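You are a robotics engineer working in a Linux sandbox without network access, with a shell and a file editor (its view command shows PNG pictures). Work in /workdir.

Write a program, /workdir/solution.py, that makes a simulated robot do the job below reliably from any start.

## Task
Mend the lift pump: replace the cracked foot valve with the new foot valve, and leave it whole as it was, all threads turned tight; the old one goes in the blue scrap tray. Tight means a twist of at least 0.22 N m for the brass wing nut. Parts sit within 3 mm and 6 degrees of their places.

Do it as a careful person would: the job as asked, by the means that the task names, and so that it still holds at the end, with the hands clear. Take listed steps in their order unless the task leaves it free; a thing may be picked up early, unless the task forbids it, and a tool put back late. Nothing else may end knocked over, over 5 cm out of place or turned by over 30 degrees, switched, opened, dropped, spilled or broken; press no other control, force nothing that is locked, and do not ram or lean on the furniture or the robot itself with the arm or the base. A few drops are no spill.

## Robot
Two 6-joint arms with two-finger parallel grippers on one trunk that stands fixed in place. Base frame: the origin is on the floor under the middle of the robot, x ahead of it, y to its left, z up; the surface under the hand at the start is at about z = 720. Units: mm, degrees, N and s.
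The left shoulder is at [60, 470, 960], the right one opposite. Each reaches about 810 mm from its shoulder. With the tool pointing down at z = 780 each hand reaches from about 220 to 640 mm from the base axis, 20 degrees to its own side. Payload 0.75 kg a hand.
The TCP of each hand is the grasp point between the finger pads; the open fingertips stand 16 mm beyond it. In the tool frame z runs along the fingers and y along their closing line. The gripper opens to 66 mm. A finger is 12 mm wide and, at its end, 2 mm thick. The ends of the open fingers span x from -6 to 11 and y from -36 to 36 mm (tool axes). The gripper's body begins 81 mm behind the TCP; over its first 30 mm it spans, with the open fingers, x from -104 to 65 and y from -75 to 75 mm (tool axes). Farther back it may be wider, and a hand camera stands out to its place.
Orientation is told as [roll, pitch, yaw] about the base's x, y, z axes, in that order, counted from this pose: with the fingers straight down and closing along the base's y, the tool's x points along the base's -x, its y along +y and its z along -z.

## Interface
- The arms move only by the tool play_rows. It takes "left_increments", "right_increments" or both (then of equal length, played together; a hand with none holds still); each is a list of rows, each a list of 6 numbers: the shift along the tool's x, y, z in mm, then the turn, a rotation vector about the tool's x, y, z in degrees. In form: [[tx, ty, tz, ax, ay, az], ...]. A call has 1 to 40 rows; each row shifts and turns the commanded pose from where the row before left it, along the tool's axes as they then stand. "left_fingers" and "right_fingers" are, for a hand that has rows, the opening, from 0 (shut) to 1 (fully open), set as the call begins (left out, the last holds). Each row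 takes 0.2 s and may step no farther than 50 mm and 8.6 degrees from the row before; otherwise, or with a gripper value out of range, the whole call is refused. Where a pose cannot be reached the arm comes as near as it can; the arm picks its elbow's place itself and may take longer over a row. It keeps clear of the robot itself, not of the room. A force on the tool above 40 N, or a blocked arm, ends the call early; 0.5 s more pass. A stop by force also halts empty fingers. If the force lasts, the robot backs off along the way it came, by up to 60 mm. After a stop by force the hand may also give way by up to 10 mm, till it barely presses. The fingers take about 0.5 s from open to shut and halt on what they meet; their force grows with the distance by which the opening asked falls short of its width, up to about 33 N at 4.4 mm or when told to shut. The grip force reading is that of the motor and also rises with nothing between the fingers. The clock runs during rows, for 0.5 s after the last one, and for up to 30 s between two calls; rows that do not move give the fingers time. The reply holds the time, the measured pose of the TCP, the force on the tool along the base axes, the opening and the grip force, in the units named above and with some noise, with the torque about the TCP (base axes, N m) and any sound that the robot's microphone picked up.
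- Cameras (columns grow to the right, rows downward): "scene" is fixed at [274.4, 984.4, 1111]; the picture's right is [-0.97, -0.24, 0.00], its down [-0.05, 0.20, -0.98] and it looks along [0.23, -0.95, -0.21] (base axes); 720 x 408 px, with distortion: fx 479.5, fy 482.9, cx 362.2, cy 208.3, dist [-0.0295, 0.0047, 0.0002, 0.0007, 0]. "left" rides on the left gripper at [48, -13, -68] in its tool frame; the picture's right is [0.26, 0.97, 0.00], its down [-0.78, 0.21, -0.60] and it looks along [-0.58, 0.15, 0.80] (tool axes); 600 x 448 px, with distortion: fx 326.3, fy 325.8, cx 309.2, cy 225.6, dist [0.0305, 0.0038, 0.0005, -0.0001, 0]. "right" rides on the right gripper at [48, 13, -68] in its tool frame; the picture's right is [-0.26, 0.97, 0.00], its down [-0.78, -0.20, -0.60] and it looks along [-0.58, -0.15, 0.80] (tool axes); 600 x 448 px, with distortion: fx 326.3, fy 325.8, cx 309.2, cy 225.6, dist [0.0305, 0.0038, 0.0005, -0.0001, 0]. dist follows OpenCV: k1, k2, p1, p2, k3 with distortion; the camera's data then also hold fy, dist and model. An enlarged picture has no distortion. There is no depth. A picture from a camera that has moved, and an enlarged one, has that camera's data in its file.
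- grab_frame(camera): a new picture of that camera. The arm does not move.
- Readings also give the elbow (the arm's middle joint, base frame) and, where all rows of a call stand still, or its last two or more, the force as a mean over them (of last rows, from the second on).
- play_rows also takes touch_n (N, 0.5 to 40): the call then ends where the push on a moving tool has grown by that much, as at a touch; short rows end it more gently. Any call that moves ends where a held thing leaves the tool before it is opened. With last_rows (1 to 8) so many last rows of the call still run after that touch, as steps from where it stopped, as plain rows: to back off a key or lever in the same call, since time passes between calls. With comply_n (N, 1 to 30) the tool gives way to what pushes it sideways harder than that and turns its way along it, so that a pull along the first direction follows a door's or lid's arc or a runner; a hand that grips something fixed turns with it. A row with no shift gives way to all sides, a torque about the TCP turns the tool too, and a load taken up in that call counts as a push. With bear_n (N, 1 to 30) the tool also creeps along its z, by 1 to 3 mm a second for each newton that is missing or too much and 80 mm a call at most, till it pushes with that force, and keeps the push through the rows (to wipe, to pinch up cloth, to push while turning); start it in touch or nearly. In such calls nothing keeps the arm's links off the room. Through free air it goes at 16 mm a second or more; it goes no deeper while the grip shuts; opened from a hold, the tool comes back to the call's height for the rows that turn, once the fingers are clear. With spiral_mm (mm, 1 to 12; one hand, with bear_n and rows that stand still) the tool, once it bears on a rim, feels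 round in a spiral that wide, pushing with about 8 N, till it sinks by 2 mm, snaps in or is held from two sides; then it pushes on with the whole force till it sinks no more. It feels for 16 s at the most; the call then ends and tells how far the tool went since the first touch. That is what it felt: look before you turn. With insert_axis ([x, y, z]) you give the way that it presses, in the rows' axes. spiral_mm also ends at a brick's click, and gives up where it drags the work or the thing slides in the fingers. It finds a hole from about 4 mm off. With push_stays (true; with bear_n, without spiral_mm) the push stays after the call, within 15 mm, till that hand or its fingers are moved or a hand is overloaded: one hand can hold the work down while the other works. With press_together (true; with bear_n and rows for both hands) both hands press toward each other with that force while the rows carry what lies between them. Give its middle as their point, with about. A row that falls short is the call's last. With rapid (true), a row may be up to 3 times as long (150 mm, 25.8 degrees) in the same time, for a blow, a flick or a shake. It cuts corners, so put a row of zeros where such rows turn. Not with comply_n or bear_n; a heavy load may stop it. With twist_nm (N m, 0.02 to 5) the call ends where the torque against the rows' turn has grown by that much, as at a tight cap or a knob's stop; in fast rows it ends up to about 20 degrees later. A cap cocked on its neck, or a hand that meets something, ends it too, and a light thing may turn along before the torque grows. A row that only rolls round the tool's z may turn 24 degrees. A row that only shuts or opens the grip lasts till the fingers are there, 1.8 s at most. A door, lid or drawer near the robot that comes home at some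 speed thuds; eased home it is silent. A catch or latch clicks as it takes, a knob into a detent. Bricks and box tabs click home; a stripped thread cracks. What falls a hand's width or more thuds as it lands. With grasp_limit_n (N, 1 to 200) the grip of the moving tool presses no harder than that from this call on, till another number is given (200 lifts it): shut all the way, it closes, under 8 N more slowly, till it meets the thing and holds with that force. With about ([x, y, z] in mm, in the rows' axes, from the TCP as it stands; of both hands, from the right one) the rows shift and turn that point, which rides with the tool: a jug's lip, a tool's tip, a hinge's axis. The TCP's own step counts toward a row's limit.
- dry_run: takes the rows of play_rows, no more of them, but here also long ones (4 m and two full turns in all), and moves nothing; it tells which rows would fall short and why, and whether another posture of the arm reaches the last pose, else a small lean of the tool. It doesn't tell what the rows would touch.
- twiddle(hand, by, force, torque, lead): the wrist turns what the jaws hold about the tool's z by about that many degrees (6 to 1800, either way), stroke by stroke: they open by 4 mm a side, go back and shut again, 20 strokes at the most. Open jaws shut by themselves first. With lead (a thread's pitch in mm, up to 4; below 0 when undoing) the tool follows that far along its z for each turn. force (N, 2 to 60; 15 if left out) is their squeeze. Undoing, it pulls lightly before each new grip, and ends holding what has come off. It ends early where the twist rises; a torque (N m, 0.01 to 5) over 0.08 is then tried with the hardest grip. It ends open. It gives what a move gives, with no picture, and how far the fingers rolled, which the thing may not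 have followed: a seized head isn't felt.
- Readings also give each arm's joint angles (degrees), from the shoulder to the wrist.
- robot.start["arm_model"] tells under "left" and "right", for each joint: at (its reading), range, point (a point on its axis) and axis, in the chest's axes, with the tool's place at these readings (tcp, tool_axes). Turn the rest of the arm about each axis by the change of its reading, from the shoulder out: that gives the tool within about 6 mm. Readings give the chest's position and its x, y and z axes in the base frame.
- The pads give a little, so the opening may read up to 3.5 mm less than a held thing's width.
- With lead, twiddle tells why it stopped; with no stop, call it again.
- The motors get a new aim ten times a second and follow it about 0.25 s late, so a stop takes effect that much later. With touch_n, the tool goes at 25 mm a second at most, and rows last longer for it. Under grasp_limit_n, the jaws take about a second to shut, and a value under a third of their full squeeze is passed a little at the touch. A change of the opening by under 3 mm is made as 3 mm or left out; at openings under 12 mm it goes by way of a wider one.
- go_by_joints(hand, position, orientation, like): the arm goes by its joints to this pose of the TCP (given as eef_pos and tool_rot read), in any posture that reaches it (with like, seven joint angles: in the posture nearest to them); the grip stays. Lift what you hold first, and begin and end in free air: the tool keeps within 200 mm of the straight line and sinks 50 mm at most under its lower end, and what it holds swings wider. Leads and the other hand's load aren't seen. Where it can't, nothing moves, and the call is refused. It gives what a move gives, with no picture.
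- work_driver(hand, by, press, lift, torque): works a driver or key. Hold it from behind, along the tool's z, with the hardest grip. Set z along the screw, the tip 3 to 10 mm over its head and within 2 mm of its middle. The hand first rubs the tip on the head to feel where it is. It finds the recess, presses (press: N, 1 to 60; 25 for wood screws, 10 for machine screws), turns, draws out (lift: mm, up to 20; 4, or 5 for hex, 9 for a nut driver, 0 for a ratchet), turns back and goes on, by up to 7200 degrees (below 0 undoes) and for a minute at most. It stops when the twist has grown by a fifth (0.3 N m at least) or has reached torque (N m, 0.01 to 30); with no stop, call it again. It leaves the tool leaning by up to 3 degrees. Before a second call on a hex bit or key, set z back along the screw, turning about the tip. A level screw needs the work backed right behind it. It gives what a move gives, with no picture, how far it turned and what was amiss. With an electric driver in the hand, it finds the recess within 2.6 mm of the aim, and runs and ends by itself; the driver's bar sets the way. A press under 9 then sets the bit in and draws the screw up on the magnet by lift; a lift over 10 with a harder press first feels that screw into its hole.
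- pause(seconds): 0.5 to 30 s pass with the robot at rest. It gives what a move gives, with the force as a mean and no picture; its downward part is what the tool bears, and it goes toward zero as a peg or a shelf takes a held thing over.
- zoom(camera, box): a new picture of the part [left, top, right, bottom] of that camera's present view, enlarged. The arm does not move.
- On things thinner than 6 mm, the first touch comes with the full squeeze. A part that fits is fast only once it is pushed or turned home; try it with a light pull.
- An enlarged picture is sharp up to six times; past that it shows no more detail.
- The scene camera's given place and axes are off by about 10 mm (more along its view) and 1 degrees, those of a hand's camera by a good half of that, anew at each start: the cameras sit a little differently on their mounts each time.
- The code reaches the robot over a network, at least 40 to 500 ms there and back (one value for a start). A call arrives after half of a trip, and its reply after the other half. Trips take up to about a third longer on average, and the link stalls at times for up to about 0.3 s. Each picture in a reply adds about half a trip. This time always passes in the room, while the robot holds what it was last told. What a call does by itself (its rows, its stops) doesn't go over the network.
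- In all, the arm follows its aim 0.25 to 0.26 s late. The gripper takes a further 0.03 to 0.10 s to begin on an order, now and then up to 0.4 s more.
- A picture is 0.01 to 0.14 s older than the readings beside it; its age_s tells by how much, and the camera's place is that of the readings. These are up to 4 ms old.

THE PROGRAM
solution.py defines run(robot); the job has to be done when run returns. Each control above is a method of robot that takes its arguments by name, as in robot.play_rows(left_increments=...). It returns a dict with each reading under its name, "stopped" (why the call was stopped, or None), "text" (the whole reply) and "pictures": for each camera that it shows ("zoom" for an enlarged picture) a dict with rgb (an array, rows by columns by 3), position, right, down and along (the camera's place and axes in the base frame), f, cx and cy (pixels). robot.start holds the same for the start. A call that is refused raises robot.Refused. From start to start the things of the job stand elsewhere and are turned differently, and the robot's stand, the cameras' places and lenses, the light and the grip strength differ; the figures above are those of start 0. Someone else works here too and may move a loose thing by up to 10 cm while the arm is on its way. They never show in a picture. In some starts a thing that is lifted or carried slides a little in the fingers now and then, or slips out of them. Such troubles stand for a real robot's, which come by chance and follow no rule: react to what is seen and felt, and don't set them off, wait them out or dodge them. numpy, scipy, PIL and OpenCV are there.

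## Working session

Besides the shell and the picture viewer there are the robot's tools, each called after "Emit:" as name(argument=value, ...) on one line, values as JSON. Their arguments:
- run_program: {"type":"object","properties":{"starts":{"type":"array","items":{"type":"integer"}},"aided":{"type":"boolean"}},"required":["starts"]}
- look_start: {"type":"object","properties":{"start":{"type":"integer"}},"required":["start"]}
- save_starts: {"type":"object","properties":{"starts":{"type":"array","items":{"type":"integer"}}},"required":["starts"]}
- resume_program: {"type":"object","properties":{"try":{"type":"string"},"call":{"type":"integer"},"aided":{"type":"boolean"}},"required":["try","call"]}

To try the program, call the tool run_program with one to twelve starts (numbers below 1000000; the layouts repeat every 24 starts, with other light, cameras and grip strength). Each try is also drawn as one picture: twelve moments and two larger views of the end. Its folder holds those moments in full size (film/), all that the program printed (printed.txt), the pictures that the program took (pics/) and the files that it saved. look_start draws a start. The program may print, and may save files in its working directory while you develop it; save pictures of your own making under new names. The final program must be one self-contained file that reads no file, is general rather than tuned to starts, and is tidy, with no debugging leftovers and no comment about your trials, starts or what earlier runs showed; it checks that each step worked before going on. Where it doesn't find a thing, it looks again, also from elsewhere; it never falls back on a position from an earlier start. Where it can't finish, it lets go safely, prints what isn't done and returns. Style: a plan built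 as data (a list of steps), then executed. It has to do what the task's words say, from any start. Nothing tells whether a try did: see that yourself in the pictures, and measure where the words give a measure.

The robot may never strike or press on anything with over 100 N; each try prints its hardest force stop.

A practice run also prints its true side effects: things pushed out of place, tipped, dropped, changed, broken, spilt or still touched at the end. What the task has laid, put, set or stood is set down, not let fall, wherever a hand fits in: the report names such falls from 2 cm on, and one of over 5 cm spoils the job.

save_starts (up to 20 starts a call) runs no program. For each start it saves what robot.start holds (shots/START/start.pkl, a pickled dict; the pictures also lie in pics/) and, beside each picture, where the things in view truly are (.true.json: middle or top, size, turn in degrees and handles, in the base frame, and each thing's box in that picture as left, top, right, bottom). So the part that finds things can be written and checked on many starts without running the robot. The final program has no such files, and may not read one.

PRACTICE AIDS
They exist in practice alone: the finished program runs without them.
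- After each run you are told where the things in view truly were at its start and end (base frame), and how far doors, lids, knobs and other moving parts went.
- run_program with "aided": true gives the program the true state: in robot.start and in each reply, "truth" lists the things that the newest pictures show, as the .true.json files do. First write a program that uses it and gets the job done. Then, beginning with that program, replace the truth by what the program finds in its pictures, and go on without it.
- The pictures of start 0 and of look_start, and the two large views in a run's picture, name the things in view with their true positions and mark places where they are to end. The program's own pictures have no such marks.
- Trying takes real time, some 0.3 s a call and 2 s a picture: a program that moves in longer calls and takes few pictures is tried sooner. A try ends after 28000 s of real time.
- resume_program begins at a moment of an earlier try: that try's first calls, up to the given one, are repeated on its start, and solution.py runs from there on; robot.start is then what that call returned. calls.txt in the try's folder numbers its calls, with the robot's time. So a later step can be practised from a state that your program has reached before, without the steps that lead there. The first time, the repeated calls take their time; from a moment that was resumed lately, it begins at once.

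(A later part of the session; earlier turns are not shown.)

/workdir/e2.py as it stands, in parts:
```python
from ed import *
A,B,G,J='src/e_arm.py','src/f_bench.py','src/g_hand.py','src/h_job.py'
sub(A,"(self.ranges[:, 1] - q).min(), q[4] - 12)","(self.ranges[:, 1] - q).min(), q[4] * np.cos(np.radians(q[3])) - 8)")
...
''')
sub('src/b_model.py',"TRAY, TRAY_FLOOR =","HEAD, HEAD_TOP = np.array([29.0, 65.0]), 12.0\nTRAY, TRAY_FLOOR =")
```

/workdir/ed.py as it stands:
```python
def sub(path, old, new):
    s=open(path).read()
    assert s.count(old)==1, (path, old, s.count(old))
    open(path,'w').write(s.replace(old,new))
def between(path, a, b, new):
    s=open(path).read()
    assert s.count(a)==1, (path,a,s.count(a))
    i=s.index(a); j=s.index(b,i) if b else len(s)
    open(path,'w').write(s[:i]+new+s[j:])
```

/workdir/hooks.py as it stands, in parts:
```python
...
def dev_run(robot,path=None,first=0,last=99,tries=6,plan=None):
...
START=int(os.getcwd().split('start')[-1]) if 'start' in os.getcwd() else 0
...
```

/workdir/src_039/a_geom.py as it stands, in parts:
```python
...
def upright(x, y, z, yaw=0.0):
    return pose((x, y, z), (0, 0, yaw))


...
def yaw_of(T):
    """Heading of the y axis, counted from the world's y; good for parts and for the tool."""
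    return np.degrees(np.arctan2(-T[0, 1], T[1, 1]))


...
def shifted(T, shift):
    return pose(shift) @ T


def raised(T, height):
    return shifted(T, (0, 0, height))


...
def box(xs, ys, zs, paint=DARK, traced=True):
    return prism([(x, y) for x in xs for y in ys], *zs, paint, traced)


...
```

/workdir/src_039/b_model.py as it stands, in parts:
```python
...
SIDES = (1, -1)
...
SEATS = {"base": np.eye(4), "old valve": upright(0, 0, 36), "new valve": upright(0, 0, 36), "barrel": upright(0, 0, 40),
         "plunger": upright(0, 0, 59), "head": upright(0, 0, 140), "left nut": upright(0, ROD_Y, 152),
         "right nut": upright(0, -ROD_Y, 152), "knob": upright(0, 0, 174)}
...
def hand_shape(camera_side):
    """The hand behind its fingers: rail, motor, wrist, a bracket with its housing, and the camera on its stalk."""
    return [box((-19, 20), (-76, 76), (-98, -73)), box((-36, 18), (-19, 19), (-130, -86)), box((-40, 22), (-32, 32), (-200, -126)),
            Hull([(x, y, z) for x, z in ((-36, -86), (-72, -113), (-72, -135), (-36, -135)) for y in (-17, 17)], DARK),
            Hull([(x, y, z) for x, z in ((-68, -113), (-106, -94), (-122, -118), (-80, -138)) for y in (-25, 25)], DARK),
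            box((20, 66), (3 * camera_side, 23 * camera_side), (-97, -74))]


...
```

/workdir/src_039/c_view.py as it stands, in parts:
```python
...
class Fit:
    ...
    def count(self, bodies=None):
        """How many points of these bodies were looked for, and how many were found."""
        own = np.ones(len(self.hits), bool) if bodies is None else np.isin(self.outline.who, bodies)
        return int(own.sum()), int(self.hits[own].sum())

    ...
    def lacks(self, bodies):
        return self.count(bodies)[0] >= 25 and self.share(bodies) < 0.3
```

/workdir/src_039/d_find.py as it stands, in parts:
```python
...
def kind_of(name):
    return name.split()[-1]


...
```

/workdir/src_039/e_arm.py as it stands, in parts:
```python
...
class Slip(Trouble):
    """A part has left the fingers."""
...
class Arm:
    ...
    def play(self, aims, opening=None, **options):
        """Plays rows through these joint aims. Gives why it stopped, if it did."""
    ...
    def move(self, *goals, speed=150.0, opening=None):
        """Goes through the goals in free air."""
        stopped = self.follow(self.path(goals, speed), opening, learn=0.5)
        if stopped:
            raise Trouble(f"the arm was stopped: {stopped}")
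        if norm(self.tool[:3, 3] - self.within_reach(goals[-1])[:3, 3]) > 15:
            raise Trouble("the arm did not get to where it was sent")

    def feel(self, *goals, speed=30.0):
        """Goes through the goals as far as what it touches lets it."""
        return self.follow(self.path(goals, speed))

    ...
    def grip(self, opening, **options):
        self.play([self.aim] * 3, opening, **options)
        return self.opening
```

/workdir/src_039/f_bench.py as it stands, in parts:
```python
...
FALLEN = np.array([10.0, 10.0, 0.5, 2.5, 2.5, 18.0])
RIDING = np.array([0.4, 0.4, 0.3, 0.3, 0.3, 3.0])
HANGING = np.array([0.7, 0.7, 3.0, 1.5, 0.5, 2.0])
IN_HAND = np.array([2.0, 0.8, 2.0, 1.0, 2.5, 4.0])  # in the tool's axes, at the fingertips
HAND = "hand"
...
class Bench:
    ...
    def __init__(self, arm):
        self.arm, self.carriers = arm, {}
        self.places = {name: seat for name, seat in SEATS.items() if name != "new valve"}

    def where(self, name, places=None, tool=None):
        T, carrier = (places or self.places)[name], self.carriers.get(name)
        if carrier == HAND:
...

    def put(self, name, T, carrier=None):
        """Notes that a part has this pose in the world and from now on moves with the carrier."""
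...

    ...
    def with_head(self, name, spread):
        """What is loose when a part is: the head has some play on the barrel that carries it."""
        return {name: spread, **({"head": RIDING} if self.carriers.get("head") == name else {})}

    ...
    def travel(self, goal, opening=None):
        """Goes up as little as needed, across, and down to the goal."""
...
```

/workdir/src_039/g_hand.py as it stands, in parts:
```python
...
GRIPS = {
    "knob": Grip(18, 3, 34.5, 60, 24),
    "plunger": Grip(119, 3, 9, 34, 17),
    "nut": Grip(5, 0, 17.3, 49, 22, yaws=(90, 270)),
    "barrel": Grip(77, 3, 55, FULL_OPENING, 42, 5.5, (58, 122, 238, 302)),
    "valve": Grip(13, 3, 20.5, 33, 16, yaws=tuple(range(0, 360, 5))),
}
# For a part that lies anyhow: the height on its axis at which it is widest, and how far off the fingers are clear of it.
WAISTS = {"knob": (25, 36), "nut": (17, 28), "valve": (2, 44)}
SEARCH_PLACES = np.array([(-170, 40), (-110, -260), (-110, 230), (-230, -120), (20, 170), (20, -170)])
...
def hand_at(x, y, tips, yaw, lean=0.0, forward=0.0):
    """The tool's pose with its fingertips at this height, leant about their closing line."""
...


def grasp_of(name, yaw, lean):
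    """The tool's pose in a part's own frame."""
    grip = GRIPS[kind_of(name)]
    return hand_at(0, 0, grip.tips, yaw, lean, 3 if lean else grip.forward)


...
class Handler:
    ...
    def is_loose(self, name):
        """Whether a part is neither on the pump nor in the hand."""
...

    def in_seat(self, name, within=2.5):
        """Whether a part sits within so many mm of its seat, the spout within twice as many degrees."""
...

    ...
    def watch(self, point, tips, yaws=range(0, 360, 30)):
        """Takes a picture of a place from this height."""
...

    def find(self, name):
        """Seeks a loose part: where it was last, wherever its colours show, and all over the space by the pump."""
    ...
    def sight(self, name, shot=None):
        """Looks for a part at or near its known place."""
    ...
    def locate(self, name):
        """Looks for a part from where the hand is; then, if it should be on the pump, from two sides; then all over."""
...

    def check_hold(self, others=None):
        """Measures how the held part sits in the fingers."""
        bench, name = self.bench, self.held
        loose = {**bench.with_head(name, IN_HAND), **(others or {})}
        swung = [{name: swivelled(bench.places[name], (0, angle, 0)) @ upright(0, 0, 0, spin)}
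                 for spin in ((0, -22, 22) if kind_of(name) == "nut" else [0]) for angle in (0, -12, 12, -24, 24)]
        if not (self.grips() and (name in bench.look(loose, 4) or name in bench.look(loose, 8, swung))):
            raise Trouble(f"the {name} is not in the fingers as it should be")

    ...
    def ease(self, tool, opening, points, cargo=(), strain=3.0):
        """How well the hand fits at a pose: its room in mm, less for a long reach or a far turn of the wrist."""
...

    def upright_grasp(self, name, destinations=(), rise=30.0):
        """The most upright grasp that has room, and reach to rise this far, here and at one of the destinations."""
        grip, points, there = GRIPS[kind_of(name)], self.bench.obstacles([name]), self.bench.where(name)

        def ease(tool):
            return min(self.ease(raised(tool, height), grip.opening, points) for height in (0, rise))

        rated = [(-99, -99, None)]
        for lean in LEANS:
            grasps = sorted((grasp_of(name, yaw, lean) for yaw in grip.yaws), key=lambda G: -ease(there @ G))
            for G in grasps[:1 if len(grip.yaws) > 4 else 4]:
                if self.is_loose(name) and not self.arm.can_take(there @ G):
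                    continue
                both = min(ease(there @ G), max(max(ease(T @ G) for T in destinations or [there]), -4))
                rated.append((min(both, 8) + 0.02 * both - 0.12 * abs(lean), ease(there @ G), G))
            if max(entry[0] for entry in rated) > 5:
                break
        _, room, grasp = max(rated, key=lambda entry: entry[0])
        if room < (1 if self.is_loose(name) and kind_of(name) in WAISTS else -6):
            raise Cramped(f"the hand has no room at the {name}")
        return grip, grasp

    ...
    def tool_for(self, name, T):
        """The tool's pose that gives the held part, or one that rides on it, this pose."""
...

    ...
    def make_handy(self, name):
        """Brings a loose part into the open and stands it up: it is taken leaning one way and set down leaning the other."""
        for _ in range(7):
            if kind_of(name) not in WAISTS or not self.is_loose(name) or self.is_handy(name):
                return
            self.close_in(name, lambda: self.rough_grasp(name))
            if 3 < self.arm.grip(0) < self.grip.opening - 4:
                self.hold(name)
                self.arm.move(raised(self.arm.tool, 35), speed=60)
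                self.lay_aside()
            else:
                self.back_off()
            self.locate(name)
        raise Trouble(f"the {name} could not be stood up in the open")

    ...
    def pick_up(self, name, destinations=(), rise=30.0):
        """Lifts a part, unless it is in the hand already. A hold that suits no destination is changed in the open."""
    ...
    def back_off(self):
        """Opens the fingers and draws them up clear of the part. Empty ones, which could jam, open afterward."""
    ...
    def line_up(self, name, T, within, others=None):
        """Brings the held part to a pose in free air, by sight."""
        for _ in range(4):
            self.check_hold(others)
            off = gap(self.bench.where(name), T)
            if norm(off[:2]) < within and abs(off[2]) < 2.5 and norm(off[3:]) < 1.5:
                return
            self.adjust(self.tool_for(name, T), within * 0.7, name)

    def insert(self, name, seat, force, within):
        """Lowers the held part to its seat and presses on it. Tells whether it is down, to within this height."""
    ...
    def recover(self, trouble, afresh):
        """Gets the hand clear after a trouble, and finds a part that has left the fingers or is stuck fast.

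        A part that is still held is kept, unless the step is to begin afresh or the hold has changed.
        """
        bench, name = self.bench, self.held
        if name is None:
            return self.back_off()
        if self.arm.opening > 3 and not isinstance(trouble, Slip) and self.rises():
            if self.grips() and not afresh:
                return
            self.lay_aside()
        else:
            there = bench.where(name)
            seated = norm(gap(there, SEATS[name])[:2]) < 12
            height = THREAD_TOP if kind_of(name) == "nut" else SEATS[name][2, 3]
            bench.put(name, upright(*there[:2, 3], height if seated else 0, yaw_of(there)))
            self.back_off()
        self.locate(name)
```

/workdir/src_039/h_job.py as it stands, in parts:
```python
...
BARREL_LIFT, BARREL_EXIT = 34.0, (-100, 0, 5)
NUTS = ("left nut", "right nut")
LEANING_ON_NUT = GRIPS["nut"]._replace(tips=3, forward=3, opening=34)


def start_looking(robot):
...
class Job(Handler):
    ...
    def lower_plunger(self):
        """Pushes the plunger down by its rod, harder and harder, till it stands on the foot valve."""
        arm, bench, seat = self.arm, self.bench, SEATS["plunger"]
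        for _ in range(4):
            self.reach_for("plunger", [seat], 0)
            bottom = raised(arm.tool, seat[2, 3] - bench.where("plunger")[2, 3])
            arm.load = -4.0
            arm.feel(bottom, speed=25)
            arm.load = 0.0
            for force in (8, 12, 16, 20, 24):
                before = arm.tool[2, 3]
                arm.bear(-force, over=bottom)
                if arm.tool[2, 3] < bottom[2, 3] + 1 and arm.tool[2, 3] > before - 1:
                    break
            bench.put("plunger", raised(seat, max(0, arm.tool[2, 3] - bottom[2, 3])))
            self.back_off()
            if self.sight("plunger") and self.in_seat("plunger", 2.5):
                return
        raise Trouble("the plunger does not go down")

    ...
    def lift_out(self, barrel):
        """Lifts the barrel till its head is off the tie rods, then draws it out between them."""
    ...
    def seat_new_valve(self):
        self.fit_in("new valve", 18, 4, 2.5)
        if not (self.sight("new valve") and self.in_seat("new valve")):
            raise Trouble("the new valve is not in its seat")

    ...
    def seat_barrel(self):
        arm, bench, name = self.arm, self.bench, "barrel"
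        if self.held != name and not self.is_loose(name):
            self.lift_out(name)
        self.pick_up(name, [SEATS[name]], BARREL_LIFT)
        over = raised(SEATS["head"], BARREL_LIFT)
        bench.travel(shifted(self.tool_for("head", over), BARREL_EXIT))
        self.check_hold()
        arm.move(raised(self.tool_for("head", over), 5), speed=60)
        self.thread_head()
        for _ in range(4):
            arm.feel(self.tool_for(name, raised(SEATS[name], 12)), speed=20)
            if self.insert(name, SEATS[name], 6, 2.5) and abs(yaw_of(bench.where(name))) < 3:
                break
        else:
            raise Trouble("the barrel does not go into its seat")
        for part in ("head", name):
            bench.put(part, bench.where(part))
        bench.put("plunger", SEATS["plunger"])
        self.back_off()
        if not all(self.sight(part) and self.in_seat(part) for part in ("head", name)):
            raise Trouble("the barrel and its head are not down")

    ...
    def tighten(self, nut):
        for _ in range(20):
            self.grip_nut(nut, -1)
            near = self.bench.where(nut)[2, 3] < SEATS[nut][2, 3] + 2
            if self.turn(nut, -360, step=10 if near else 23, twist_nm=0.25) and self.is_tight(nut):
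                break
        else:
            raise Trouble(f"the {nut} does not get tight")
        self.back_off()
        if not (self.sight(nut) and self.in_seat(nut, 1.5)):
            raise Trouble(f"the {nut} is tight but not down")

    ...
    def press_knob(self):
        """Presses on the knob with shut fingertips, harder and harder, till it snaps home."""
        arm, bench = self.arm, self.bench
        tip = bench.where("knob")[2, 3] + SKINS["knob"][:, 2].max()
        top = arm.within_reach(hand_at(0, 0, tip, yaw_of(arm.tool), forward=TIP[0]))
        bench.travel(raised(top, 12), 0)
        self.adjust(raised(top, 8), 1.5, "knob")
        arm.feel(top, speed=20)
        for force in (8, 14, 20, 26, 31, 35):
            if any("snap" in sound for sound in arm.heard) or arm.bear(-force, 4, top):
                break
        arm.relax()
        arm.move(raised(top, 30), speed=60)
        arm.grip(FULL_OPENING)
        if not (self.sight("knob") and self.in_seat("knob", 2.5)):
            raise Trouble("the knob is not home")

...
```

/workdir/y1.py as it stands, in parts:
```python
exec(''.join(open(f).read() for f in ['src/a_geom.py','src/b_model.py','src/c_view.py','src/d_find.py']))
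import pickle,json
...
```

```bash
cd /workdir && cat > p40.py <<'EOF'
from ed import *
sub('src/f_bench.py','RIDING = np.array([0.4, 0.4, 0.3, 0.3, 0.3, 3.0])\n','RIDING = np.array([0.4, 0.4, 0.3, 0.3, 0.3, 3.0])\nJOLTED = np.array([2.5, 2.5, 0.3, 0.3, 0.3, 10.0])\n')
sub('src/f_bench.py','self.arm, self.carriers = arm, {}','self.arm, self.carriers, self.head_play = arm, {}, RIDING')
sub('src/f_bench.py','{"head": RIDING} if','{"head": self.head_play} if')
sub('src/c_view.py','self.count(bodies)[0] >= 25 and','self.count(bodies)[0] >= 40 and')
sub('src/g_hand.py','''                rated.append((min(both, 8) + 0.02 * both - 0.12 * abs(lean), ease(there @ G), G))
''','''                hides_spout = name == "barrel" and G[0, 0] > 0
                rated.append((min(both, 8) + 0.02 * both - 0.12 * abs(lean) - 2 * hides_spout, ease(there @ G), G))
''')
sub('src/g_hand.py','''    def check_hold(self, others=None):
''','''    def is_home(self, name, within=2.5):
        self.locate(name)
        return self.in_seat(name, within)

    def survey(self, barrel):
        """Looks from three sides at a barrel that has fallen, for the jolt shifts the head on it."""
        self.bench.head_play = JOLTED
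        try:
            self.find(barrel)
            for side in SIDES:
                self.sight(barrel, self.watch(self.bench.where(barrel)[:2, 3], 170, (60 * side, 90 * side)))
        finally:
            self.bench.head_play = RIDING

    def check_hold(self, others=None):
''')
sub('src/g_hand.py','''            self.back_off()
        self.locate(name)
''' if False else '''            bench.put(name, upright(*there[:2, 3], height if seated else 0, yaw_of(there)))
            self.back_off()
''','''            bench.put(name, upright(*there[:2, 3], height if seated else 0, yaw_of(there)))
            self.back_off()
            if name == "barrel" and not seated:
                return self.survey(name)
''')
EOF
python p40.py; W=190 ./ln.sh 039_start98 410,520
```

```text
===== 7 lift off the barrel with its head and plunger real 597
[306] t=468 move<travel<close_in tips [3.32 2.48 187.03] yaw 58 q6 80 lean 0.2  F [-13 3 -2] Tz 0.11 w 65.9
[307] LOOK close_in<reach_for [barrel, base]  {barrel: (63, 62), plunger: (32, 31), head: (191, 184), base: (139, 116)} 0.2s
 barrel [-0.27 0.15 40.25 0.21] tilt 0 [-0.17 -0.03]
 truth pump barrel [-24. 0.] z [40. 140.] yaw 0.0 tilt 0
 truth pump plunger [-1. 0.] z [59. 190.] yaw 0.0 tilt 0
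 truth pump head [0. 0.] z [140. 164.] yaw 0.0 tilt 0
[308] t=471 settle<adjust<close_in tips [0.93 3.29 156.48] yaw 58 q6 80 lean 0.1  F [0 0 2] Tz 0.11 w 65.9
[309] t=474 settle<adjust<close_in tips [2.22 2.77 160.07] yaw 58 q6 80 lean 0.3  F [1 -1 3] Tz 0.11 w 65.9
[310] LOOK close_in<reach_for [barrel, base]  {barrel: (70, 68), plunger: (40, 32), head: (221, 219), base: (155, 131)} 0.2s
 barrel [-0.3 -0.15 40.31 0.2] tilt 0 [-0.11 0.11]
 truth pump barrel [-24. 0.] z [40. 140.] yaw 0.0 tilt 0
 truth pump plunger [-1. 0.] z [59. 190.] yaw 0.0 tilt 0
 truth pump head [0. 0.] z [140. 164.] yaw 0.0 tilt 0
[311] t=476 feel<close_in<reach_for tips [1.31 2.47 118.59] yaw 58 q6 80 lean 0.2  F [1 -1 3] Tz 0.08 w 65.9
[312] t=477 grip<shut_on<reach_for<lift_out tips [1.16 2.59 118.2] yaw 58 q6 80 lean 0.2  F [-1 0 4] Tz 0.04 w 55.5
[313] t=480 feel<lift_out<take_off tips [0.16 3.31 149.03] yaw 58 q6 80 lean 0.8  F [1 -2 -11] Tz 0.09 w 55.5
[314] t=481 touch_up<lift_out<take_off tips [1.16 2.87 151.59] yaw 58 q6 80 lean 0.6  F [2 -1 -10] Tz 0.07 w 55.5
[315] LOOK check_hold<lift_out<take_off<run [barrel, head, base]  {barrel: (119, 110), head: (294, 285), plunger: (36, 32), base: (107, 91)} 0.3s
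 barrel [-0.73 0.93 73.7 0.07] tilt 0 [0.24 -0.28] hold [2.62 -0. 93.9] [0.25 0.17]
 head [0.11 0.45 173.65 0.11] tilt 1 [0.4 -0.31]
 truth pump barrel [-24. 0.] z [73. 174.] yaw 0.0 tilt 0
 truth pump plunger [0. 0.] z [92. 224.] yaw 0.0 tilt 1
 truth pump head [0. 0.] z [173. 198.] yaw 0.0 tilt 0
[316] t=484 move<lift_out<take_off tips [-98.96 3.42 156.35] yaw 58 q6 85 lean 0.6  F [12 -4 -7] Tz -0.09 w 55.5
 [317] play_rows: stopped in row 5 (left hand): the held thing left the tool; the commanded pose is now the measured one
TROUBLE 7 Slip(a part slipped out of the fingers)
[319] t=487 bear<relax<back_off<recover tips [-111.65 69.36 163.87] yaw 67 q6 86 lean 0.7  F [8 -2 -2] Tz -0.09 w 0.0
[320] t=489 move<back_off<recover tips [-112.12 70.49 222.84] yaw 67 q6 86 lean 1.3  F [0 0 -5] Tz 0.01 w 0.0
[321] t=490 grip<back_off<recover tips [-111.93 70.58 223.82] yaw 67 q6 86 lean 1.2  F [-1 0 -4] Tz -0.02 w 66.0
[322] LOOK spot<sight<locate<recover [base]  {barrel: (25, 4), head: (154, 20), plunger: (15, 1), base: (186, 170)} 2.1s
 truth pump barrel [-127. 29.] z [0. 100.] yaw -2.0 tilt 0
 truth pump plunger [-106. 25.] z [11. 146.] yaw -1.0 tilt 4
 truth pump head [-108. 23.] z [100. 124.] yaw -13.0 tilt 0
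[322] LOOK spot<sight<locate<recover [base]  {barrel: (30, 1), head: (146, 31), plunger: (16, 1), base: (168, 152)} 2.0s
 truth pump barrel [-127. 29.] z [0. 100.] yaw -2.0 tilt 0
 truth pump plunger [-106. 25.] z [11. 146.] yaw -1.0 tilt 4
 truth pump head [-108. 23.] z [100. 124.] yaw -13.0 tilt 0
[322] LOOK spot<sight<locate<recover [base]  {barrel: (58, 11), head: (136, 11), plunger: (17, 3), base: (170, 160)} 2.0s
 truth pump barrel [-127. 29.] z [0. 100.] yaw -2.0 tilt 0
 truth pump plunger [-106. 25.] z [11. 146.] yaw -1.0 tilt 4
 truth pump head [-108. 23.] z [100. 124.] yaw -13.0 tilt 0
[323] t=499 move<travel<watch tips [-140.31 17.27 169.39] yaw 60 q6 88 lean 0.3  F [1 0 3] Tz 0.01 w 66.0
[324] LOOK spot<find<locate<recover [head, base]  {barrel: (68, 14), head: (187, 174), plunger: (23, 13), base: (231, 207)} 2.8s
 truth pump barrel [-127. 29.] z [0. 100.] yaw -2.0 tilt 0
 truth pump plunger [-106. 25.] z [11. 146.] yaw -1.0 tilt 4
 truth pump head [-108. 23.] z [100. 124.] yaw -13.0 tilt 0
[324] LOOK spot<find<locate<recover [base]  {barrel: (36, 0), head: (21, 6), plunger: (0, 0), base: (303, 217)} 1.5s
 truth pump barrel [-127. 29.] z [0. 100.] yaw -2.0 tilt 0
 truth pump plunger [-106. 25.] z [11. 146.] yaw -1.0 tilt 4
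 truth pump head [-108. 23.] z [100. 124.] yaw -13.0 tilt 0
[324] LOOK spot<find<locate<recover [base]  {barrel: (69, 16), head: (124, 16), plunger: (20, 0), base: (281, 216)} 2.4s
 truth pump barrel [-127. 29.] z [0. 100.] yaw -2.0 tilt 0
 truth pump plunger [-106. 25.] z [11. 146.] yaw -1.0 tilt 4
 truth pump head [-108. 23.] z [100. 124.] yaw -13.0 tilt 0
[325] t=508 move<travel<watch tips [-272.15 -19.29 173.18] yaw 30 q6 75 lean 0.7  F [5 -4 -1] Tz 0.06 w 66.0
[326] LOOK spot<find<locate<recover [barrel, base]  {barrel: (63, 55), head: (72, 15), plunger: (20, 5), base: (121, 105)} 2.1s
 barrel [-108.77 23.51 0. -4.15] tilt 0 [0. 0.]
 truth pump barrel [-127. 29.] z [0. 100.] yaw -2.0 tilt 0
 truth pump plunger [-106. 25.] z [11. 146.] yaw -1.0 tilt 4
 truth pump head [-108. 23.] z [100. 124.] yaw -13.0 tilt 0
[327] LOOK spot<sight<locate<park [head, base]  {barrel: (56, 7), head: (74, 67), plunger: (14, 9), base: (103, 89)} 2.1s
 truth pump barrel [-127. 29.] z [0. 100.] yaw -2.0 tilt 0
 truth pump plunger [-106. 25.] z [11. 146.] yaw -1.0 tilt 4
 truth pump head [-108. 23.] z [100. 124.] yaw -13.0 tilt 0
[327] LOOK spot<sight<locate<park [head, base]  {barrel: (64, 19), head: (65, 58), plunger: (15, 5), base: (104, 92)} 2.3s
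 truth pump barrel [-127. 29.] z [0. 100.] yaw -2.0 tilt 0
 truth pump plunger [-106. 25.] z [11. 146.] yaw -1.0 tilt 4
 truth pump head [-108. 23.] z [100. 124.] yaw -13.0 tilt 0
[327] LOOK spot<sight<locate<park [head, base]  {barrel: (55, 11), head: (75, 68), plunger: (14, 7), base: (101, 89)} 2.1s
 truth pump barrel [-127. 29.] z [0. 100.] yaw -2.0 tilt 0
 truth pump plunger [-106. 25.] z [11. 146.] yaw -1.0 tilt 4
 truth pump head [-108. 23.] z [100. 124.] yaw -13.0 tilt 0
[327] LOOK spot<sight<locate<park [base]  {barrel: (64, 13), head: (47, 0), plunger: (9, 1), base: (205, 104)} 1.5s
 truth pump barrel [-127. 29.] z [0. 100.] yaw -2.0 tilt 0
 truth pump plunger [-106. 25.] z [11. 146.] yaw -1.0 tilt 4
 truth pump head [-108. 23.] z [100. 124.] yaw -13.0 tilt 0
[328] t=521 move<travel<watch tips [-214.14 -33.14 165.25] yaw 30 q6 70 lean 0.8  F [-4 1 2] Tz 0.06 w 66.0
[329] LOOK spot<find<locate<park [base]  {barrel: (47, 8), head: (108, 21), plunger: (19, 2), base: (195, 122)} 2.2s
 truth pump barrel [-127. 29.] z [0. 100.] yaw -2.0 tilt 0
 truth pump plunger [-106. 25.] z [11. 146.] yaw -1.0 tilt 4
 truth pump head [-108. 23.] z [100. 124.] yaw -13.0 tilt 0
[329] LOOK spot<find<locate<park [base]  {barrel: (40, 7), head: (82, 7), plunger: (11, 0), base: (270, 149)} 1.6s
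```

```bash
cd /workdir && cat > p41.py <<'EOF'
from ed import *
between('src/g_hand.py','''        self.bench.head_play = JOLTED
''','''    def check_hold(''','''        self.bench.head_play = JOLTED
        self.find(barrel)
        for side in SIDES:
            self.sight(barrel, self.watch(self.bench.where(barrel)[:2, 3], 170, (60 * side, 90 * side)))
        self.bench.head_play = RIDING

''')
h='src/h_job.py'
sub(h,'if self.sight("plunger") and self.in_seat("plunger", 2.5):','if self.is_home("plunger"):')
sub(h,'if not (self.sight("new valve") and self.in_seat("new valve")):','if not self.is_home("new valve"):')
sub(h,'if not all(self.sight(part) and self.in_seat(part) for part in ("head", name)):','if not (self.is_home("head") and self.is_home(name)):')
sub(h,'if not (self.sight(nut) and self.in_seat(nut, 1.5)):','if not self.is_home(nut, 1.5):')
sub(h,'if not (self.sight("knob") and self.in_seat("knob", 2.5)):','if not self.is_home("knob"):')
sub(h,'''        for _ in range(4):
            arm.feel(self.tool_for(name, raised(SEATS[name], 12)), speed=20)
            if self.insert(name, SEATS[name], 6, 2.5)''','''        for force in (6, 10, 16, 24):
            arm.feel(self.tool_for(name, raised(SEATS[name], 12)), speed=20)
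            if self.insert(name, SEATS[name], force, 2.5)''')
sub('src/b_model.py','''    return [box((-19, 20), (-76, 76), (-98, -73)), box((-36, 18), (-19, 19), (-130, -86)), box((-40, 22), (-32, 32), (-200, -126)),
''','''    return [box((-19, 20), (-76, 76), (-98, -73)), box((-36, 18), (-19, 19), (-130, -86)),
            box((-40, 22), (-32, 32), (-200, -126)),
''')
EOF
python p41.py; W=190 ./ln.sh 039_start65 593,645; W=200 ./st.sh 039_start247 11 | head -120
```

```text
===== 10 put the barrel back with its head and plunger real 832
[420] t=654 move<travel<close_in tips [-166.04 253.58 144.59] yaw -23 q6 -33 lean 0.8  F [2 0 4] Tz -0.07 w 65.8
[421] LOOK spot<sight<locate<is_still_there [barrel, head, base]  {barrel: (47, 33), head: (265, 239), plunger: (29, 26), base: (49, 47)} 0.2s
 barrel [-166.24 258.27 0. 34.88] tilt 0 [0. 0.]
 truth pump barrel [-186. 244.] z [0. 100.] yaw 35.0 tilt 0
 truth pump plunger [-166. 257.] z [19. 150.] yaw 35.0 tilt 0
 truth pump head [-166. 257.] z [100. 124.] yaw 34.0 tilt 0
[422] t=657 settle<adjust<close_in tips [-164.33 253.97 118.76] yaw -23 q6 -33 lean 0.5  F [0 -2 4] Tz 0.14 w 65.8
[423] t=659 settle<adjust<close_in tips [-162.98 258.07 119.69] yaw -23 q6 -33 lean 0.3  F [3 -1 4] Tz 0.17 w 65.8
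[424] LOOK spot<sight<locate<is_still_there [barrel, head, base]  {barrel: (59, 33), head: (291, 257), plunger: (36, 31), base: (48, 45)} 0.2s
 barrel [-166.48 258.49 0. 34.95] tilt 0 [0. 0.]
 truth pump barrel [-186. 244.] z [0. 100.] yaw 35.0 tilt 0
 truth pump plunger [-166. 257.] z [19. 150.] yaw 35.0 tilt 0
 truth pump head [-166. 257.] z [100. 124.] yaw 34.0 tilt 0
[425] t=662 feel<close_in<reach_for tips [-163.34 257.82 77.59] yaw -23 q6 -33 lean 0.4  F [1 0 3] Tz 0.07 w 65.8
[426] t=663 grip<shut_on<reach_for<pick_up tips [-163.79 257.24 77.19] yaw -23 q6 -34 lean 0.1  F [-4 -2 3] Tz -0.06 w 55.4
[427] t=665 move<pick_up<seat_barrel tips [-163.4 256.92 106.79] yaw -24 q6 -34 lean 0.3  F [1 -1 -11] Tz 0.04 w 55.4
[428] LOOK check_hold<pick_up<seat_barrel<run [barrel, head]  {barrel: (103, 75), head: (323, 200), plunger: (38, 26), base: (2, 2)} 0.2s
 barrel [-166.05 257.9 29.75 34.24] tilt 0 [-0.11 0.47] hold [3.18 -0. 93.04] [0.02 0.29]
 head [-166.13 258.66 129.68 33.46] tilt 0 [-0.26 0.42]
 truth pump barrel [-185. 244.] z [29. 130.] yaw 34.0 tilt 0
 truth pump plunger [-166. 258.] z [48. 180.] yaw 34.0 tilt 1
 truth pump head [-166. 258.] z [129. 154.] yaw 34.0 tilt 0
 [429] play_rows: stopped in row 5 (left hand): the held thing left the tool; the commanded pose is now the measured one
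TROUBLE 10 Slip(a part slipped out of the fingers)
[431] t=668 bear<relax<back_off<recover tips [-156.4 242.91 159.15] yaw -26 q6 -33 lean 0.9  F [6 0 -2] Tz 0.13 w 0.0
[432] t=670 move<back_off<recover tips [-157.81 244.68 214.53] yaw -26 q6 -33 lean 1.2  F [1 -1 -5] Tz 0.08 w 0.0
[433] t=672 grip<back_off<recover tips [-157.91 245.43 216.08] yaw -26 q6 -33 lean 1.4  F [-2 -1 -4] Tz 0.1 w 65.8
[434] LOOK spot<sight<locate<recover [barrel, head, base]  {barrel: (15, 5), head: (152, 128), plunger: (14, 2), base: (134, 115)} 2.3s
 barrel [-168.96 261.46 0. 52.51] tilt 0 [0. 0.]
 truth pump barrel [-182. 238.] z [0. 100.] yaw 43.0 tilt 0
===== 11 start the left wing nut real 1625
[604] t=1314 move<travel<close_in tips [-59.24 -178.79 53.67] yaw -55 q6 -147 lean 19.7  F [1 1 3] Tz 0.03 w 49.0
[605] LOOK spot<sight<locate<is_still_there [left nut]  {left nut: (70, 56), base: (0, 0)} 6.0s
 left nut [-58.93 -181.05 0. 32.55] tilt 0 [0. 0.]
 truth brass wing nut [-57.98 -179.61] z [0. 25.] yaw 34.0 tilt 0
[606] t=1324 settle<adjust<close_in tips [-55.19 -180.02 30.39] yaw -58 q6 -150 lean 19.6  F [-6 -4 2] Tz 0.05 w 49.0
[607] t=1327 settle<adjust<close_in tips [-57.3 -184.23 28.24] yaw -58 q6 -150 lean 20.2  F [-7 -5 3] Tz -0.04 w 49.0
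[608] LOOK spot<sight<locate<is_still_there [left nut]  {left nut: (73, 59), base: (0, 0)} 7.7s
 left nut [-59.08 -181.78 0. 34.66] tilt 0 [0. 0.]
 truth brass wing nut [-57.98 -179.61] z [0. 25.] yaw 34.0 tilt 0
[609] t=1338 settle<adjust<close_in tips [-57.11 -183.87 27.41] yaw -55 q6 -148 lean 19.9  F [-4 -3 2] Tz 0.03 w 49.0
[610] t=1340 feel<close_in<reach_for tips [-57.12 -183.89 5.87] yaw -55 q6 -149 lean 19.9  F [-7 -5 3] Tz 0.02 w 49.0
[611] t=1342 grip<shut_on<reach_for<pick_up tips [-57.13 -183.3 5.78] yaw -55 q6 -149 lean 19.8  F [-1 -1 3] Tz 0.07 w 17.9
 [612] play_rows: stopped in row 5 (right hand): the held thing left the tool; the commanded pose is now the measured one
TROUBLE 11 Slip(a part slipped out of the fingers)
[614] t=1347 bear<relax<back_off<recover tips [-58.44 -186.66 33.95] yaw -56 q6 -148 lean 20.1  F [-1 -1 0] Tz -0.06 w 0.0
[615] t=1349 move<back_off<recover tips [-58.83 -186.48 68.62] yaw -56 q6 -147 lean 20.1  F [-1 -1 -6] Tz 0.0 w 0.0
[616] t=1352 grip<back_off<recover tips [-59.27 -186.92 68.84] yaw -56 q6 -147 lean 20.1  F [-1 -1 -1] Tz 0.03 w 49.0
[617] LOOK spot<sight<locate<recover [left nut]  {left nut: (68, 57), base: (0, 0)} 6.1s
 left nut [-58.49 -182.92 0. 32.27] tilt 0 [0. 0.]
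 truth brass wing nut [-57.98 -181.02] z [0. 25.] yaw 34.0 tilt 0
[618] t=1361 move<travel<close_in tips [-57.39 -185.74 53.19] yaw -57 q6 -148 lean 20.0  F [0 0 3] Tz 0.08 w 49.0
[619] LOOK spot<sight<locate<is_still_there [left nut]  {left nut: (70, 60), base: (0, 0)} 6.7s
 left nut [-58.24 -183.45 0. 34.23] tilt 0 [0. 0.]
 truth brass wing nut [-57.98 -181.02] z [0. 25.] yaw 34.0 tilt 0
[620] t=1372 settle<adjust<close_in tips [-57.06 -183.61 28.49] yaw -56 q6 -148 lean 19.5  F [-7 -4 4] Tz 0.04 w 49.0
[621] t=1375 settle<adjust<close_in tips [-56.4 -185.21 27.38] yaw -56 q6 -148 lean 20.2  F [-5 -4 3] Tz 0.01 w 49.0
[622] LOOK spot<sight<locate<is_still_there [left nut]  {left nut: (75, 54), base: (0, 0)} 7.7s
 left nut [-58.41 -183.75 0. 30.12] tilt 0 [0. 0.]
 truth brass wing nut [-57.98 -181.02] z [0. 25.] yaw 34.0 tilt 0
[623] t=1386 settle<adjust<close_in tips [-57.11 -186.82 28.68] yaw -60 q6 -151 lean 20.0  F [-6 -4 3] Tz 0.05 w 49.0
[624] t=1388 feel<close_in<reach_for tips [-57.37 -186.91 4.91] yaw -60 q6 -152 lean 20.1  F [-6 -5 4] Tz 0.0 w 49.0
[625] t=1390 grip<shut_on<reach_for<pick_up tips [-57.3 -186.48 4.78] yaw -60 q6 -152 lean 20.0  F [-4 -5 4] Tz 0.01 w 17.9
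[626] t=1392 move<pick_up<start_nut tips [-56.56 -190.15 31.81] yaw -60 q6 -152 lean 20.3  F [7 6 -5] Tz -0.03 w 17.9
[627] LOOK check_hold<pick_up<start_nut<run [left nut]  {left nut: (68, 58), base: (0, 0)} 0.2s
 left nut [-58.47 -187.98 26.82 34.53] tilt 1 [0.61 0.68] hold [4.37 -0.6 19.63] [-19.63 0.95]
 truth brass wing nut [-57.28 -184.55] z [27. 52.] yaw 34.0 tilt 0
[629] t=1405 move<travel<start_nut tips [-1.69 54.09 183.4] yaw 91 q6 16 lean 19.3  F [-18 -9 -4] Tz -0.03 w 17.0
[630] LOOK check_hold<line_up<start_nut<run [left nut, head, base]  {left nut: (65, 40), head: (136, 131), barrel: (0, 0), base: (50, 49)} 0.2s
 left nut [-1.13 49.11 172.69 -165.95] tilt 3 [-2.65 1.58] hold [7.73 -0.66 23.92] [-20.41 3.68]
 head [-0.03 0.42 140.14 0.11] tilt 0 [-0.04 0.14]
 truth brass wing nut [-0.71 51.62] z [170. 196.] yaw -164.0 tilt 1
[631] t=1409 settle<adjust<line_up tips [0.13 54.67 175.46] yaw 82 q6 7 lean 20.5  F [15 9 1] Tz -0.08 w 17.0
[632] t=1412 settle<adjust<line_up tips [-1.77 56.72 175.62] yaw 82 q6 7 lean 20.9  F [18 12 1] Tz -0.09 w 17.0
[633] t=1415 settle<adjust<line_up tips [1.94 55.7 175.24] yaw 82 q6 7 lean 20.7  F [18 11 0] Tz -0.04 w 16.8
[634] LOOK check_hold<line_up<start_nut<run [left nut, head, base]  {left nut: (64, 45), head: (149, 146), barrel: (0, 0), base: (35, 33)} 0.2s
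 left nut [2.17 52.54 163.82 -171.02] tilt 2 [-1.17 1.72] hold [6.89 -1.36 25.41] [-21.4 4.67]
 head [-0.12 0.09 140.14 -0.] tilt 0 [0.04 0.13]
 truth brass wing nut [2.12 54.45] z [162. 189.] yaw -170.0 tilt 2
[635] t=1419 settle<adjust<line_up tips [0.27 53.96 177.94] yaw 78 q6 3 lean 22.3  F [3 2 3] Tz -0.04 w 16.8
[636] t=1422 settle<adjust<line_up tips [0.45 52.29 175.16] yaw 78 q6 3 lean 21.8  F [-17 -9 -3] Tz -0.11 w 16.8
[637] t=1425 settle<adjust<line_up tips [-0.44 57.45 183.33] yaw 78 q6 3 lean 23.2  F [2 3 3] Tz -0.07 w 16.8
[638] LOOK check_hold<line_up<start_nut<run [left nut, head, base]  {left nut: (60, 48), head: (145, 144), barrel: (0, 0), base: (29, 28)} 0.2s
 left nut [-0.43 55.25 171.26 -174.59] tilt 1 [0.43 -1.06] hold [6.49 -1.4 26.2] [-21.21 4.]
 head [-0.09 0.22 140.09 0.03] tilt 0 [0.03 0.12]
 truth brass wing nut [-0.71 55.86] z [170. 197.] yaw -174.0 tilt 3
[639] t=1429 settle<adjust<line_up tips [0.49 54.05 178.04] yaw 77 q6 2 lean 22.1  F [-7 -4 1] Tz -0.11 w 16.8
[640] LOOK check_hold<line_up<start_nut<run [left nut, head, base]  {left nut: (64, 55), head: (164, 159), barrel: (0, 0), base: (28, 27)} 0.3s
 left nut [0.5 52.29 165.72 -174.53] tilt 1 [0.6 -0.52] hold [6.16 -1.22 26.65] [-20.93 3.2]
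 head [-0.19 0.11 140.15 0.05] tilt 0 [0.04 0.1]
 truth brass wing nut [0. 52.33] z [165. 191.] yaw -174.0 tilt 3
[641] t=1432 feel<insert<start_nut tips [1.03 54.61 173.77] yaw 77 q6 2 lean 22.4  F [-1 -1 4] Tz -0.04 w 16.8
[642] t=1434 bear<insert<start_nut tips [0.34 53.64 171.53] yaw 77 q6 2 lean 22.1  F [-5 -3 5] Tz 0.04 w 16.7
[643] LOOK check_hold<insert<start_nut<run [left nut, head, base]  {left nut: (67, 57), head: (183, 166), barrel: (0, 0), base: (25, 25)} 0.3s
 left nut [0.61 52.38 158.69 -170.67] tilt 1 [-0.49 -0.42] hold [5.99 -1.43 27.27] [-20.73 4.26]
 head [-0.01 -0.26 140.22 -0.03] tilt 0 [-0.02 0.13]
 truth brass wing nut [0. 52.33] z [159. 184.] yaw -170.0 tilt 0
[644] t=1436 bear<turn<start_nut tips [0.29 53.91 171.44] yaw 77 q6 2 lean 22.0  F [5 2 4] Tz 0.02 w 16.7
 [645] play_rows: stopped in row 4 (right hand): the held thing left the tool; the commanded pose is now the measured one
TROUBLE 11 Slip(a part slipped out of the fingers)
[647] t=1441 bear<relax<back_off<recover tips [4.49 43.61 173.47] yaw -3 q6 -77 lean 19.7  F [2 1 -1] Tz 0.03 w 0.0
[648] t=1443 move<back_off<recover tips [4.04 44.08 211.19] yaw -4 q6 -78 lean 20.3  F [0 -1 -4] Tz 0.1 w 0.0
[649] t=1445 grip<back_off<recover tips [4.57 45.33 215.43] yaw -4 q6 -78 lean 21.0  F [16 8 1] Tz 0.03 w 48.5
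[650] LOOK sight<locate<recover<run [left nut, head, barrel, base]  {left nut: (75, 73), head: (159, 148), barrel: (52, 43), base: (214, 184)} 0.2s
 left nut [0.01 51.97 159.33 112.78] tilt 0 [0. -0.03]
 truth brass wing nut [0. 52.33] z [159. 184.] yaw 112.0 tilt 0
[651] t=1448 move<travel<close_in tips [1.14 56.25 218.4] yaw 25 q6 -54 lean 22.2  F [1 0 2] Tz -0.07 w 33.5
[652] LOOK close_in<grip_nut [left nut, head, base]  {left nut: (81, 76), head: (155, 144), barrel: (0, 0), base: (74, 42)} 0.3s
 left nut [0.02 52. 159.27 111.97] tilt 0 [-0.01 0.03]
 truth brass wing nut [0. 52.33] z [159. 184.] yaw 112.0 tilt 0
[653] t=1452 settle<adjust<close_in tips [4.29 54.14 187.44] yaw 23 q6 -55 lean 19.2  F [-17 -10 -2] Tz 0.06 w 33.5
[654] t=1455 settle<adjust<close_in tips [2.59 54.68 187.61] yaw 24 q6 -55 lean 19.3  F [-6 -3 2] Tz 0.08 w 33.5
[655] t=1458 settle<adjust<close_in tips [2.52 52.5 183.2] yaw 24 q6 -55 lean 18.5  F [-17 -10 -2] Tz 0.08 w 33.5
[656] LOOK close_in<grip_nut [left nut, head, base]  {left nut: (90, 83), head: (174, 136), barrel: (0, 0), base: (106, 76)} 0.4s
 left nut [0.03 51.99 159.24 112.59] tilt 0 [-0.03 0.04]
 truth brass wing nut [0. 52.33] z [159. 184.] yaw 112.0 tilt 0
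[657] t=1462 feel<close_in<grip_nut tips [3.35 52.8 164.41] yaw 23 q6 -55 lean 17.6  F [-9 -5 4] Tz -0.06 w 33.2
[658] t=1463 grip<shut_on<grip_nut<unscrew tips [2.56 53.75 163.44] yaw 24 q6 -54 lean 17.4  F [-13 -8 1] Tz -0.13 w 19.9
[659] t=1465 bear<turn<unscrew<start_nut tips [2.56 53.67 163.28] yaw 24 q6 -54 lean 17.6  F [11 7 11] Tz -0.03 w 20.1
[660] t=1466 roll<turn<unscrew<start_nut tips [0.84 54.3 162.85] yaw 67 q6 -10 lean 17.7  F [7 5 6] Tz -0.13 w 18.4
[661] t=1468 bear<relax<comes_off<unscrew tips [0.78 54.45 162.94] yaw 67 q6 -10 lean 17.7  F [-12 -8 -7] Tz 0.12 w 18.2
[662] t=1469 bear<comes_off<unscrew<start_nut tips [0.77 54.58 162.76] yaw 67 q6 -10 lean 17.7  F [11 8 -10] Tz 0.0 w 18.2
[663] t=1471 bear<relax<comes_off<unscrew tips [0.91 54.43 162.78] yaw 67 q6 -10 lean 17.8  F [16 10 5] Tz -0.1 w 18.0
[664] t=1472 bear<turn<unscrew<start_nut tips [0.85 54.46 162.84] yaw 68 q6 -10 lean 17.6  F [-10 -7 4] Tz -0.04 w 18.0
[665] t=1474 roll<turn<unscrew<start_nut tips [-0.33 54.25 161.7] yaw 110 q6 34 lean 17.5  F [-4 -1 6] Tz -0.14 w 18.0
[666] t=1475 bear<relax<comes_off<unscrew tips [-0.34 54.04 161.88] yaw 110 q6 34 lean 17.3  F [-2 -1 -2] Tz 0.08 w 17.9
[667] t=1477 bear<comes_off<unscrew<start_nut tips [0.37 59.7 177.75] yaw 109 q6 33 lean 19.5  F [1 0 -5] Tz 0.01 w 17.9
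[668] t=1479 bear<comes_off<unscrew<start_nut tips [1.7 65.15 193.18] yaw 109 q6 33 lean 21.9  F [2 1 -5] Tz 0.03 w 17.9
[669] t=1481 feel<comes_off<unscrew tips [-1.59 50.96 185.58] yaw 110 q6 34 lean 18.4  F [14 9 -1] Tz -0.01 w 17.9
[670] LOOK check_hold<unscrew<start_nut<run [left nut, base]  {left nut: (62, 52), base: (105, 96)} 0.1s
 left nut [-0.7 50.11 184.91 -169.8] tilt 8 [-6.86 -3.09] hold [1.15 -0.23 16.9] [-14.59 -2.59]
 truth brass wing nut [-1.41 48.08] z [183. 212.] yaw -168.0 tilt 8
[671] LOOK check_hold<pick_up<start_nut<run [left nut, base]  {left nut: (65, 54), base: (105, 95)} 0.1s
 left nut [-0.67 49.7 185.23 -170.36] tilt 8 [-7.2 -2.61] hold [1.32 -0.21 16.68] [-15.15 -2.43]
 truth brass wing nut [-1.41 48.08] z [183. 212.] yaw -168.0 tilt 8
[672] t=1488 move<travel<set_down tips [-42.25 -179.97 36.82] yaw 105 q6 48 lean 15.8  F [2 1 4] Tz -0.01 w 17.9
[673] LOOK check_hold<set_down<park<pick_up<start_nut [left nut, base]  {left nut: (68, 49), base: (102, 99)} 0.1s
 left nut [-41.67 -181.2 35.15 -175.61] tilt 1 [-0.38 0.68] hold [1.48 -0.23 16.66] [-16.2 -2.17]
 truth brass wing nut [-41.72 -180.31] z [35. 61.] yaw -173.0 tilt 2
[674] t=1491 move<set_down<park tips [-41.58 -177.99 11.58] yaw 105 q6 56 lean 16.6  F [-6 -2 4] Tz 0.01 w 17.7
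[675] t=1493 feel<set_down<park tips [-41.04 -176.27 3.71] yaw 105 q6 58 lean 16.8  F [-11 -6 19] Tz 0.09 w 17.9
[676] t=1494 bear<relax<back_off<set_down tips [-41.05 -176.17 3.78] yaw 105 q6 58 lean 16.9  F [1 1 -4] Tz -0.01 w 17.7
[677] t=1496 grip<back_off<set_down<park tips [-40.41 -176.4 4.11] yaw 105 q6 58 lean 16.9  F [2 0 -4] Tz 0.01 w 33.7
[678] t=1498 move<back_off<set_down tips [-40.79 -176.87 39.75] yaw 105 q6 52 lean 16.9  F [7 3 -6] Tz -0.01 w 33.7
[679] LOOK spot<sight<locate<park [left nut, base]  {left nut: (74, 69), base: (165, 157)} 0.1s
 left nut [-40.94 -177.54 0. -172.06] tilt 0 [0. 0.]
 truth brass wing nut [-40.31 -176.07] z [0. 25.] yaw -172.0 tilt 0
[680] t=1508 move<travel<close_in tips [-39.7 -179.95 53.26] yaw -82 q6 -164 lean 20.1  F [-8 -7 3] Tz 0.04 w 48.6
[681] LOOK spot<sight<locate<is_still_there [left nut]  {left nut: (73, 65), base: (0, 0)} 7.2s
 left nut [-41.25 -178.4 0. 7.81] tilt 0 [0. 0.]
```

```bash
cd /workdir && cat > p42.py <<'EOF'
from ed import *
sub('src/h_job.py','LEANING_ON_NUT = GRIPS["nut"]._replace(tips=3, forward=3, opening=34)\n','')
sub('src/g_hand.py','''}
# For a part that lies anyhow''','''}
LEANING_ON_NUT = GRIPS["nut"]._replace(tips=3, forward=3, opening=34)
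# For a part that lies anyhow''')
sub('src/g_hand.py','''    grip = GRIPS[kind_of(name)]
    return hand_at(0, 0, grip.tips, yaw, lean, 3 if lean else grip.forward)''','''    grip = LEANING_ON_NUT if lean and kind_of(name) == "nut" else GRIPS[kind_of(name)]
    return hand_at(0, 0, grip.tips, yaw, lean, grip.forward)''')
EOF
python p42.py; cat >> scen.py <<'EOF'
def barrel_drop(x,y,h,yaw=0):
    done=[]
    def step(job):
        if not done:
            name='barrel'
            if job.held != name and not job.is_loose(name): job.lift_out(name)
            job.pick_up(name,[SEATS[name]],BARREL_LIFT)
            over=upright(x,y,h+100,yaw)
            if abs(x)<60:
                job.bench.travel(shifted(job.tool_for('head',over),BARREL_EXIT));job.check_hold()
                job.arm.move(raised(job.tool_for('head',over),5),speed=60);job.line_up('head',over,0.8)
            else: job.bench.travel(job.tool_for('head',over))
            done.append(1)
            job.arm.play([job.arm.aim]*6,66);raise Slip('dev drop')
        job.seat_barrel()
    return (f'drop barrel {x} {y} {h} {yaw}',step)
EOF
cat > plan.py <<'EOF'
def run(robot):
    R='/workdir/runs/039_start%d/ck_10.pkl'%START
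    if START==65: dev_run(robot,R,10,10)
    if START==64: dev_run(robot,R,0,9,plan=[barrel_drop(0,0,74),barrel_drop(-3,1,76)])
    if START==66: dev_run(robot,R,0,9,plan=[barrel_drop(-130,40,70),barrel_drop(-100,0,79),barrel_drop(-10,0,79)])
EOF
./mk.sh; grep "CKPT 10 " runs/039_start6[456]/log.txt
```

```text
runs/039_start64/log.txt:CKPT 10 call 347
runs/039_start65/log.txt:CKPT 10 call 419
runs/039_start66/log.txt:CKPT 10 call 434
```

Emit:
resume_program(try="039_start65", call=419, aided=true)

```text
start 65: the program ran to its end; ended at 654 s after 3 calls; force stops 0; side effects: none; picture: runs/040_start65/film.png
truly, at the start (base frame, mm): new foot valve middle [399.0, 271.0, 732.0], turned -156.0 degrees; pump barrel middle [532.0, 280.0, 810.0], turned -90.0 degrees; pump head middle [555.0, 280.0, 872.0], turned -90.0 degrees; brass wing nut middle [555.0, 332.0, 884.0], turned -90.0 degrees; brass wing nut middle [555.0, 228.0, 884.0], turned -90.0 degrees; red pump knob middle [555.0, 280.0, 913.0], turned -90.0 degrees; blue scrap tray top [480.0, -40.0, 724.0], turned -90.0 degrees; blue scrap tray middle [480.0, -40.0, 734.0], turned -90.0 degrees
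truly, at the end (base frame, mm): new foot valve middle [553.0, 280.0, 768.0], turned -158.0 degrees; pump barrel middle [369.0, 524.0, 770.0], turned -55.0 degrees; pump plunger middle [389.0, 537.0, 804.0], turned -55.0 degrees; pump head middle [389.0, 537.0, 832.0], turned -56.0 degrees; brass wing nut middle [516.0, 458.0, 733.0], turned -31.0 degrees; brass wing nut middle [419.0, 162.0, 733.0], turned -74.0 degrees; red pump knob middle [413.0, 399.0, 738.0], turned -82.0 degrees; cracked foot valve middle [481.0, -28.0, 736.0], turned -103.0 degrees; brass bush middle [375.0, -546.0, 731.0], turned -90.0 degrees; brass bush middle [445.0, -540.0, 731.0], turned -90.0 degrees; pale roller middle [570.0, -547.0, 793.0], turned -90.0 degrees; brass bush middle [375.0, -614.0, 731.0], turned -90.0 degrees; brass bush middle [445.0, -608.0, 731.0], turned -90.0 degrees; pale roller middle [570.0, -625.0, 793.0], turned -90.0 degrees; brass bush middle [375.0, -682.0, 731.0], turned -90.0 degrees; brass bush middle [445.0, -676.0, 731.0], turned -90.0 degrees
trouble 10 'Bench' object has no attribute 'head_play'
```

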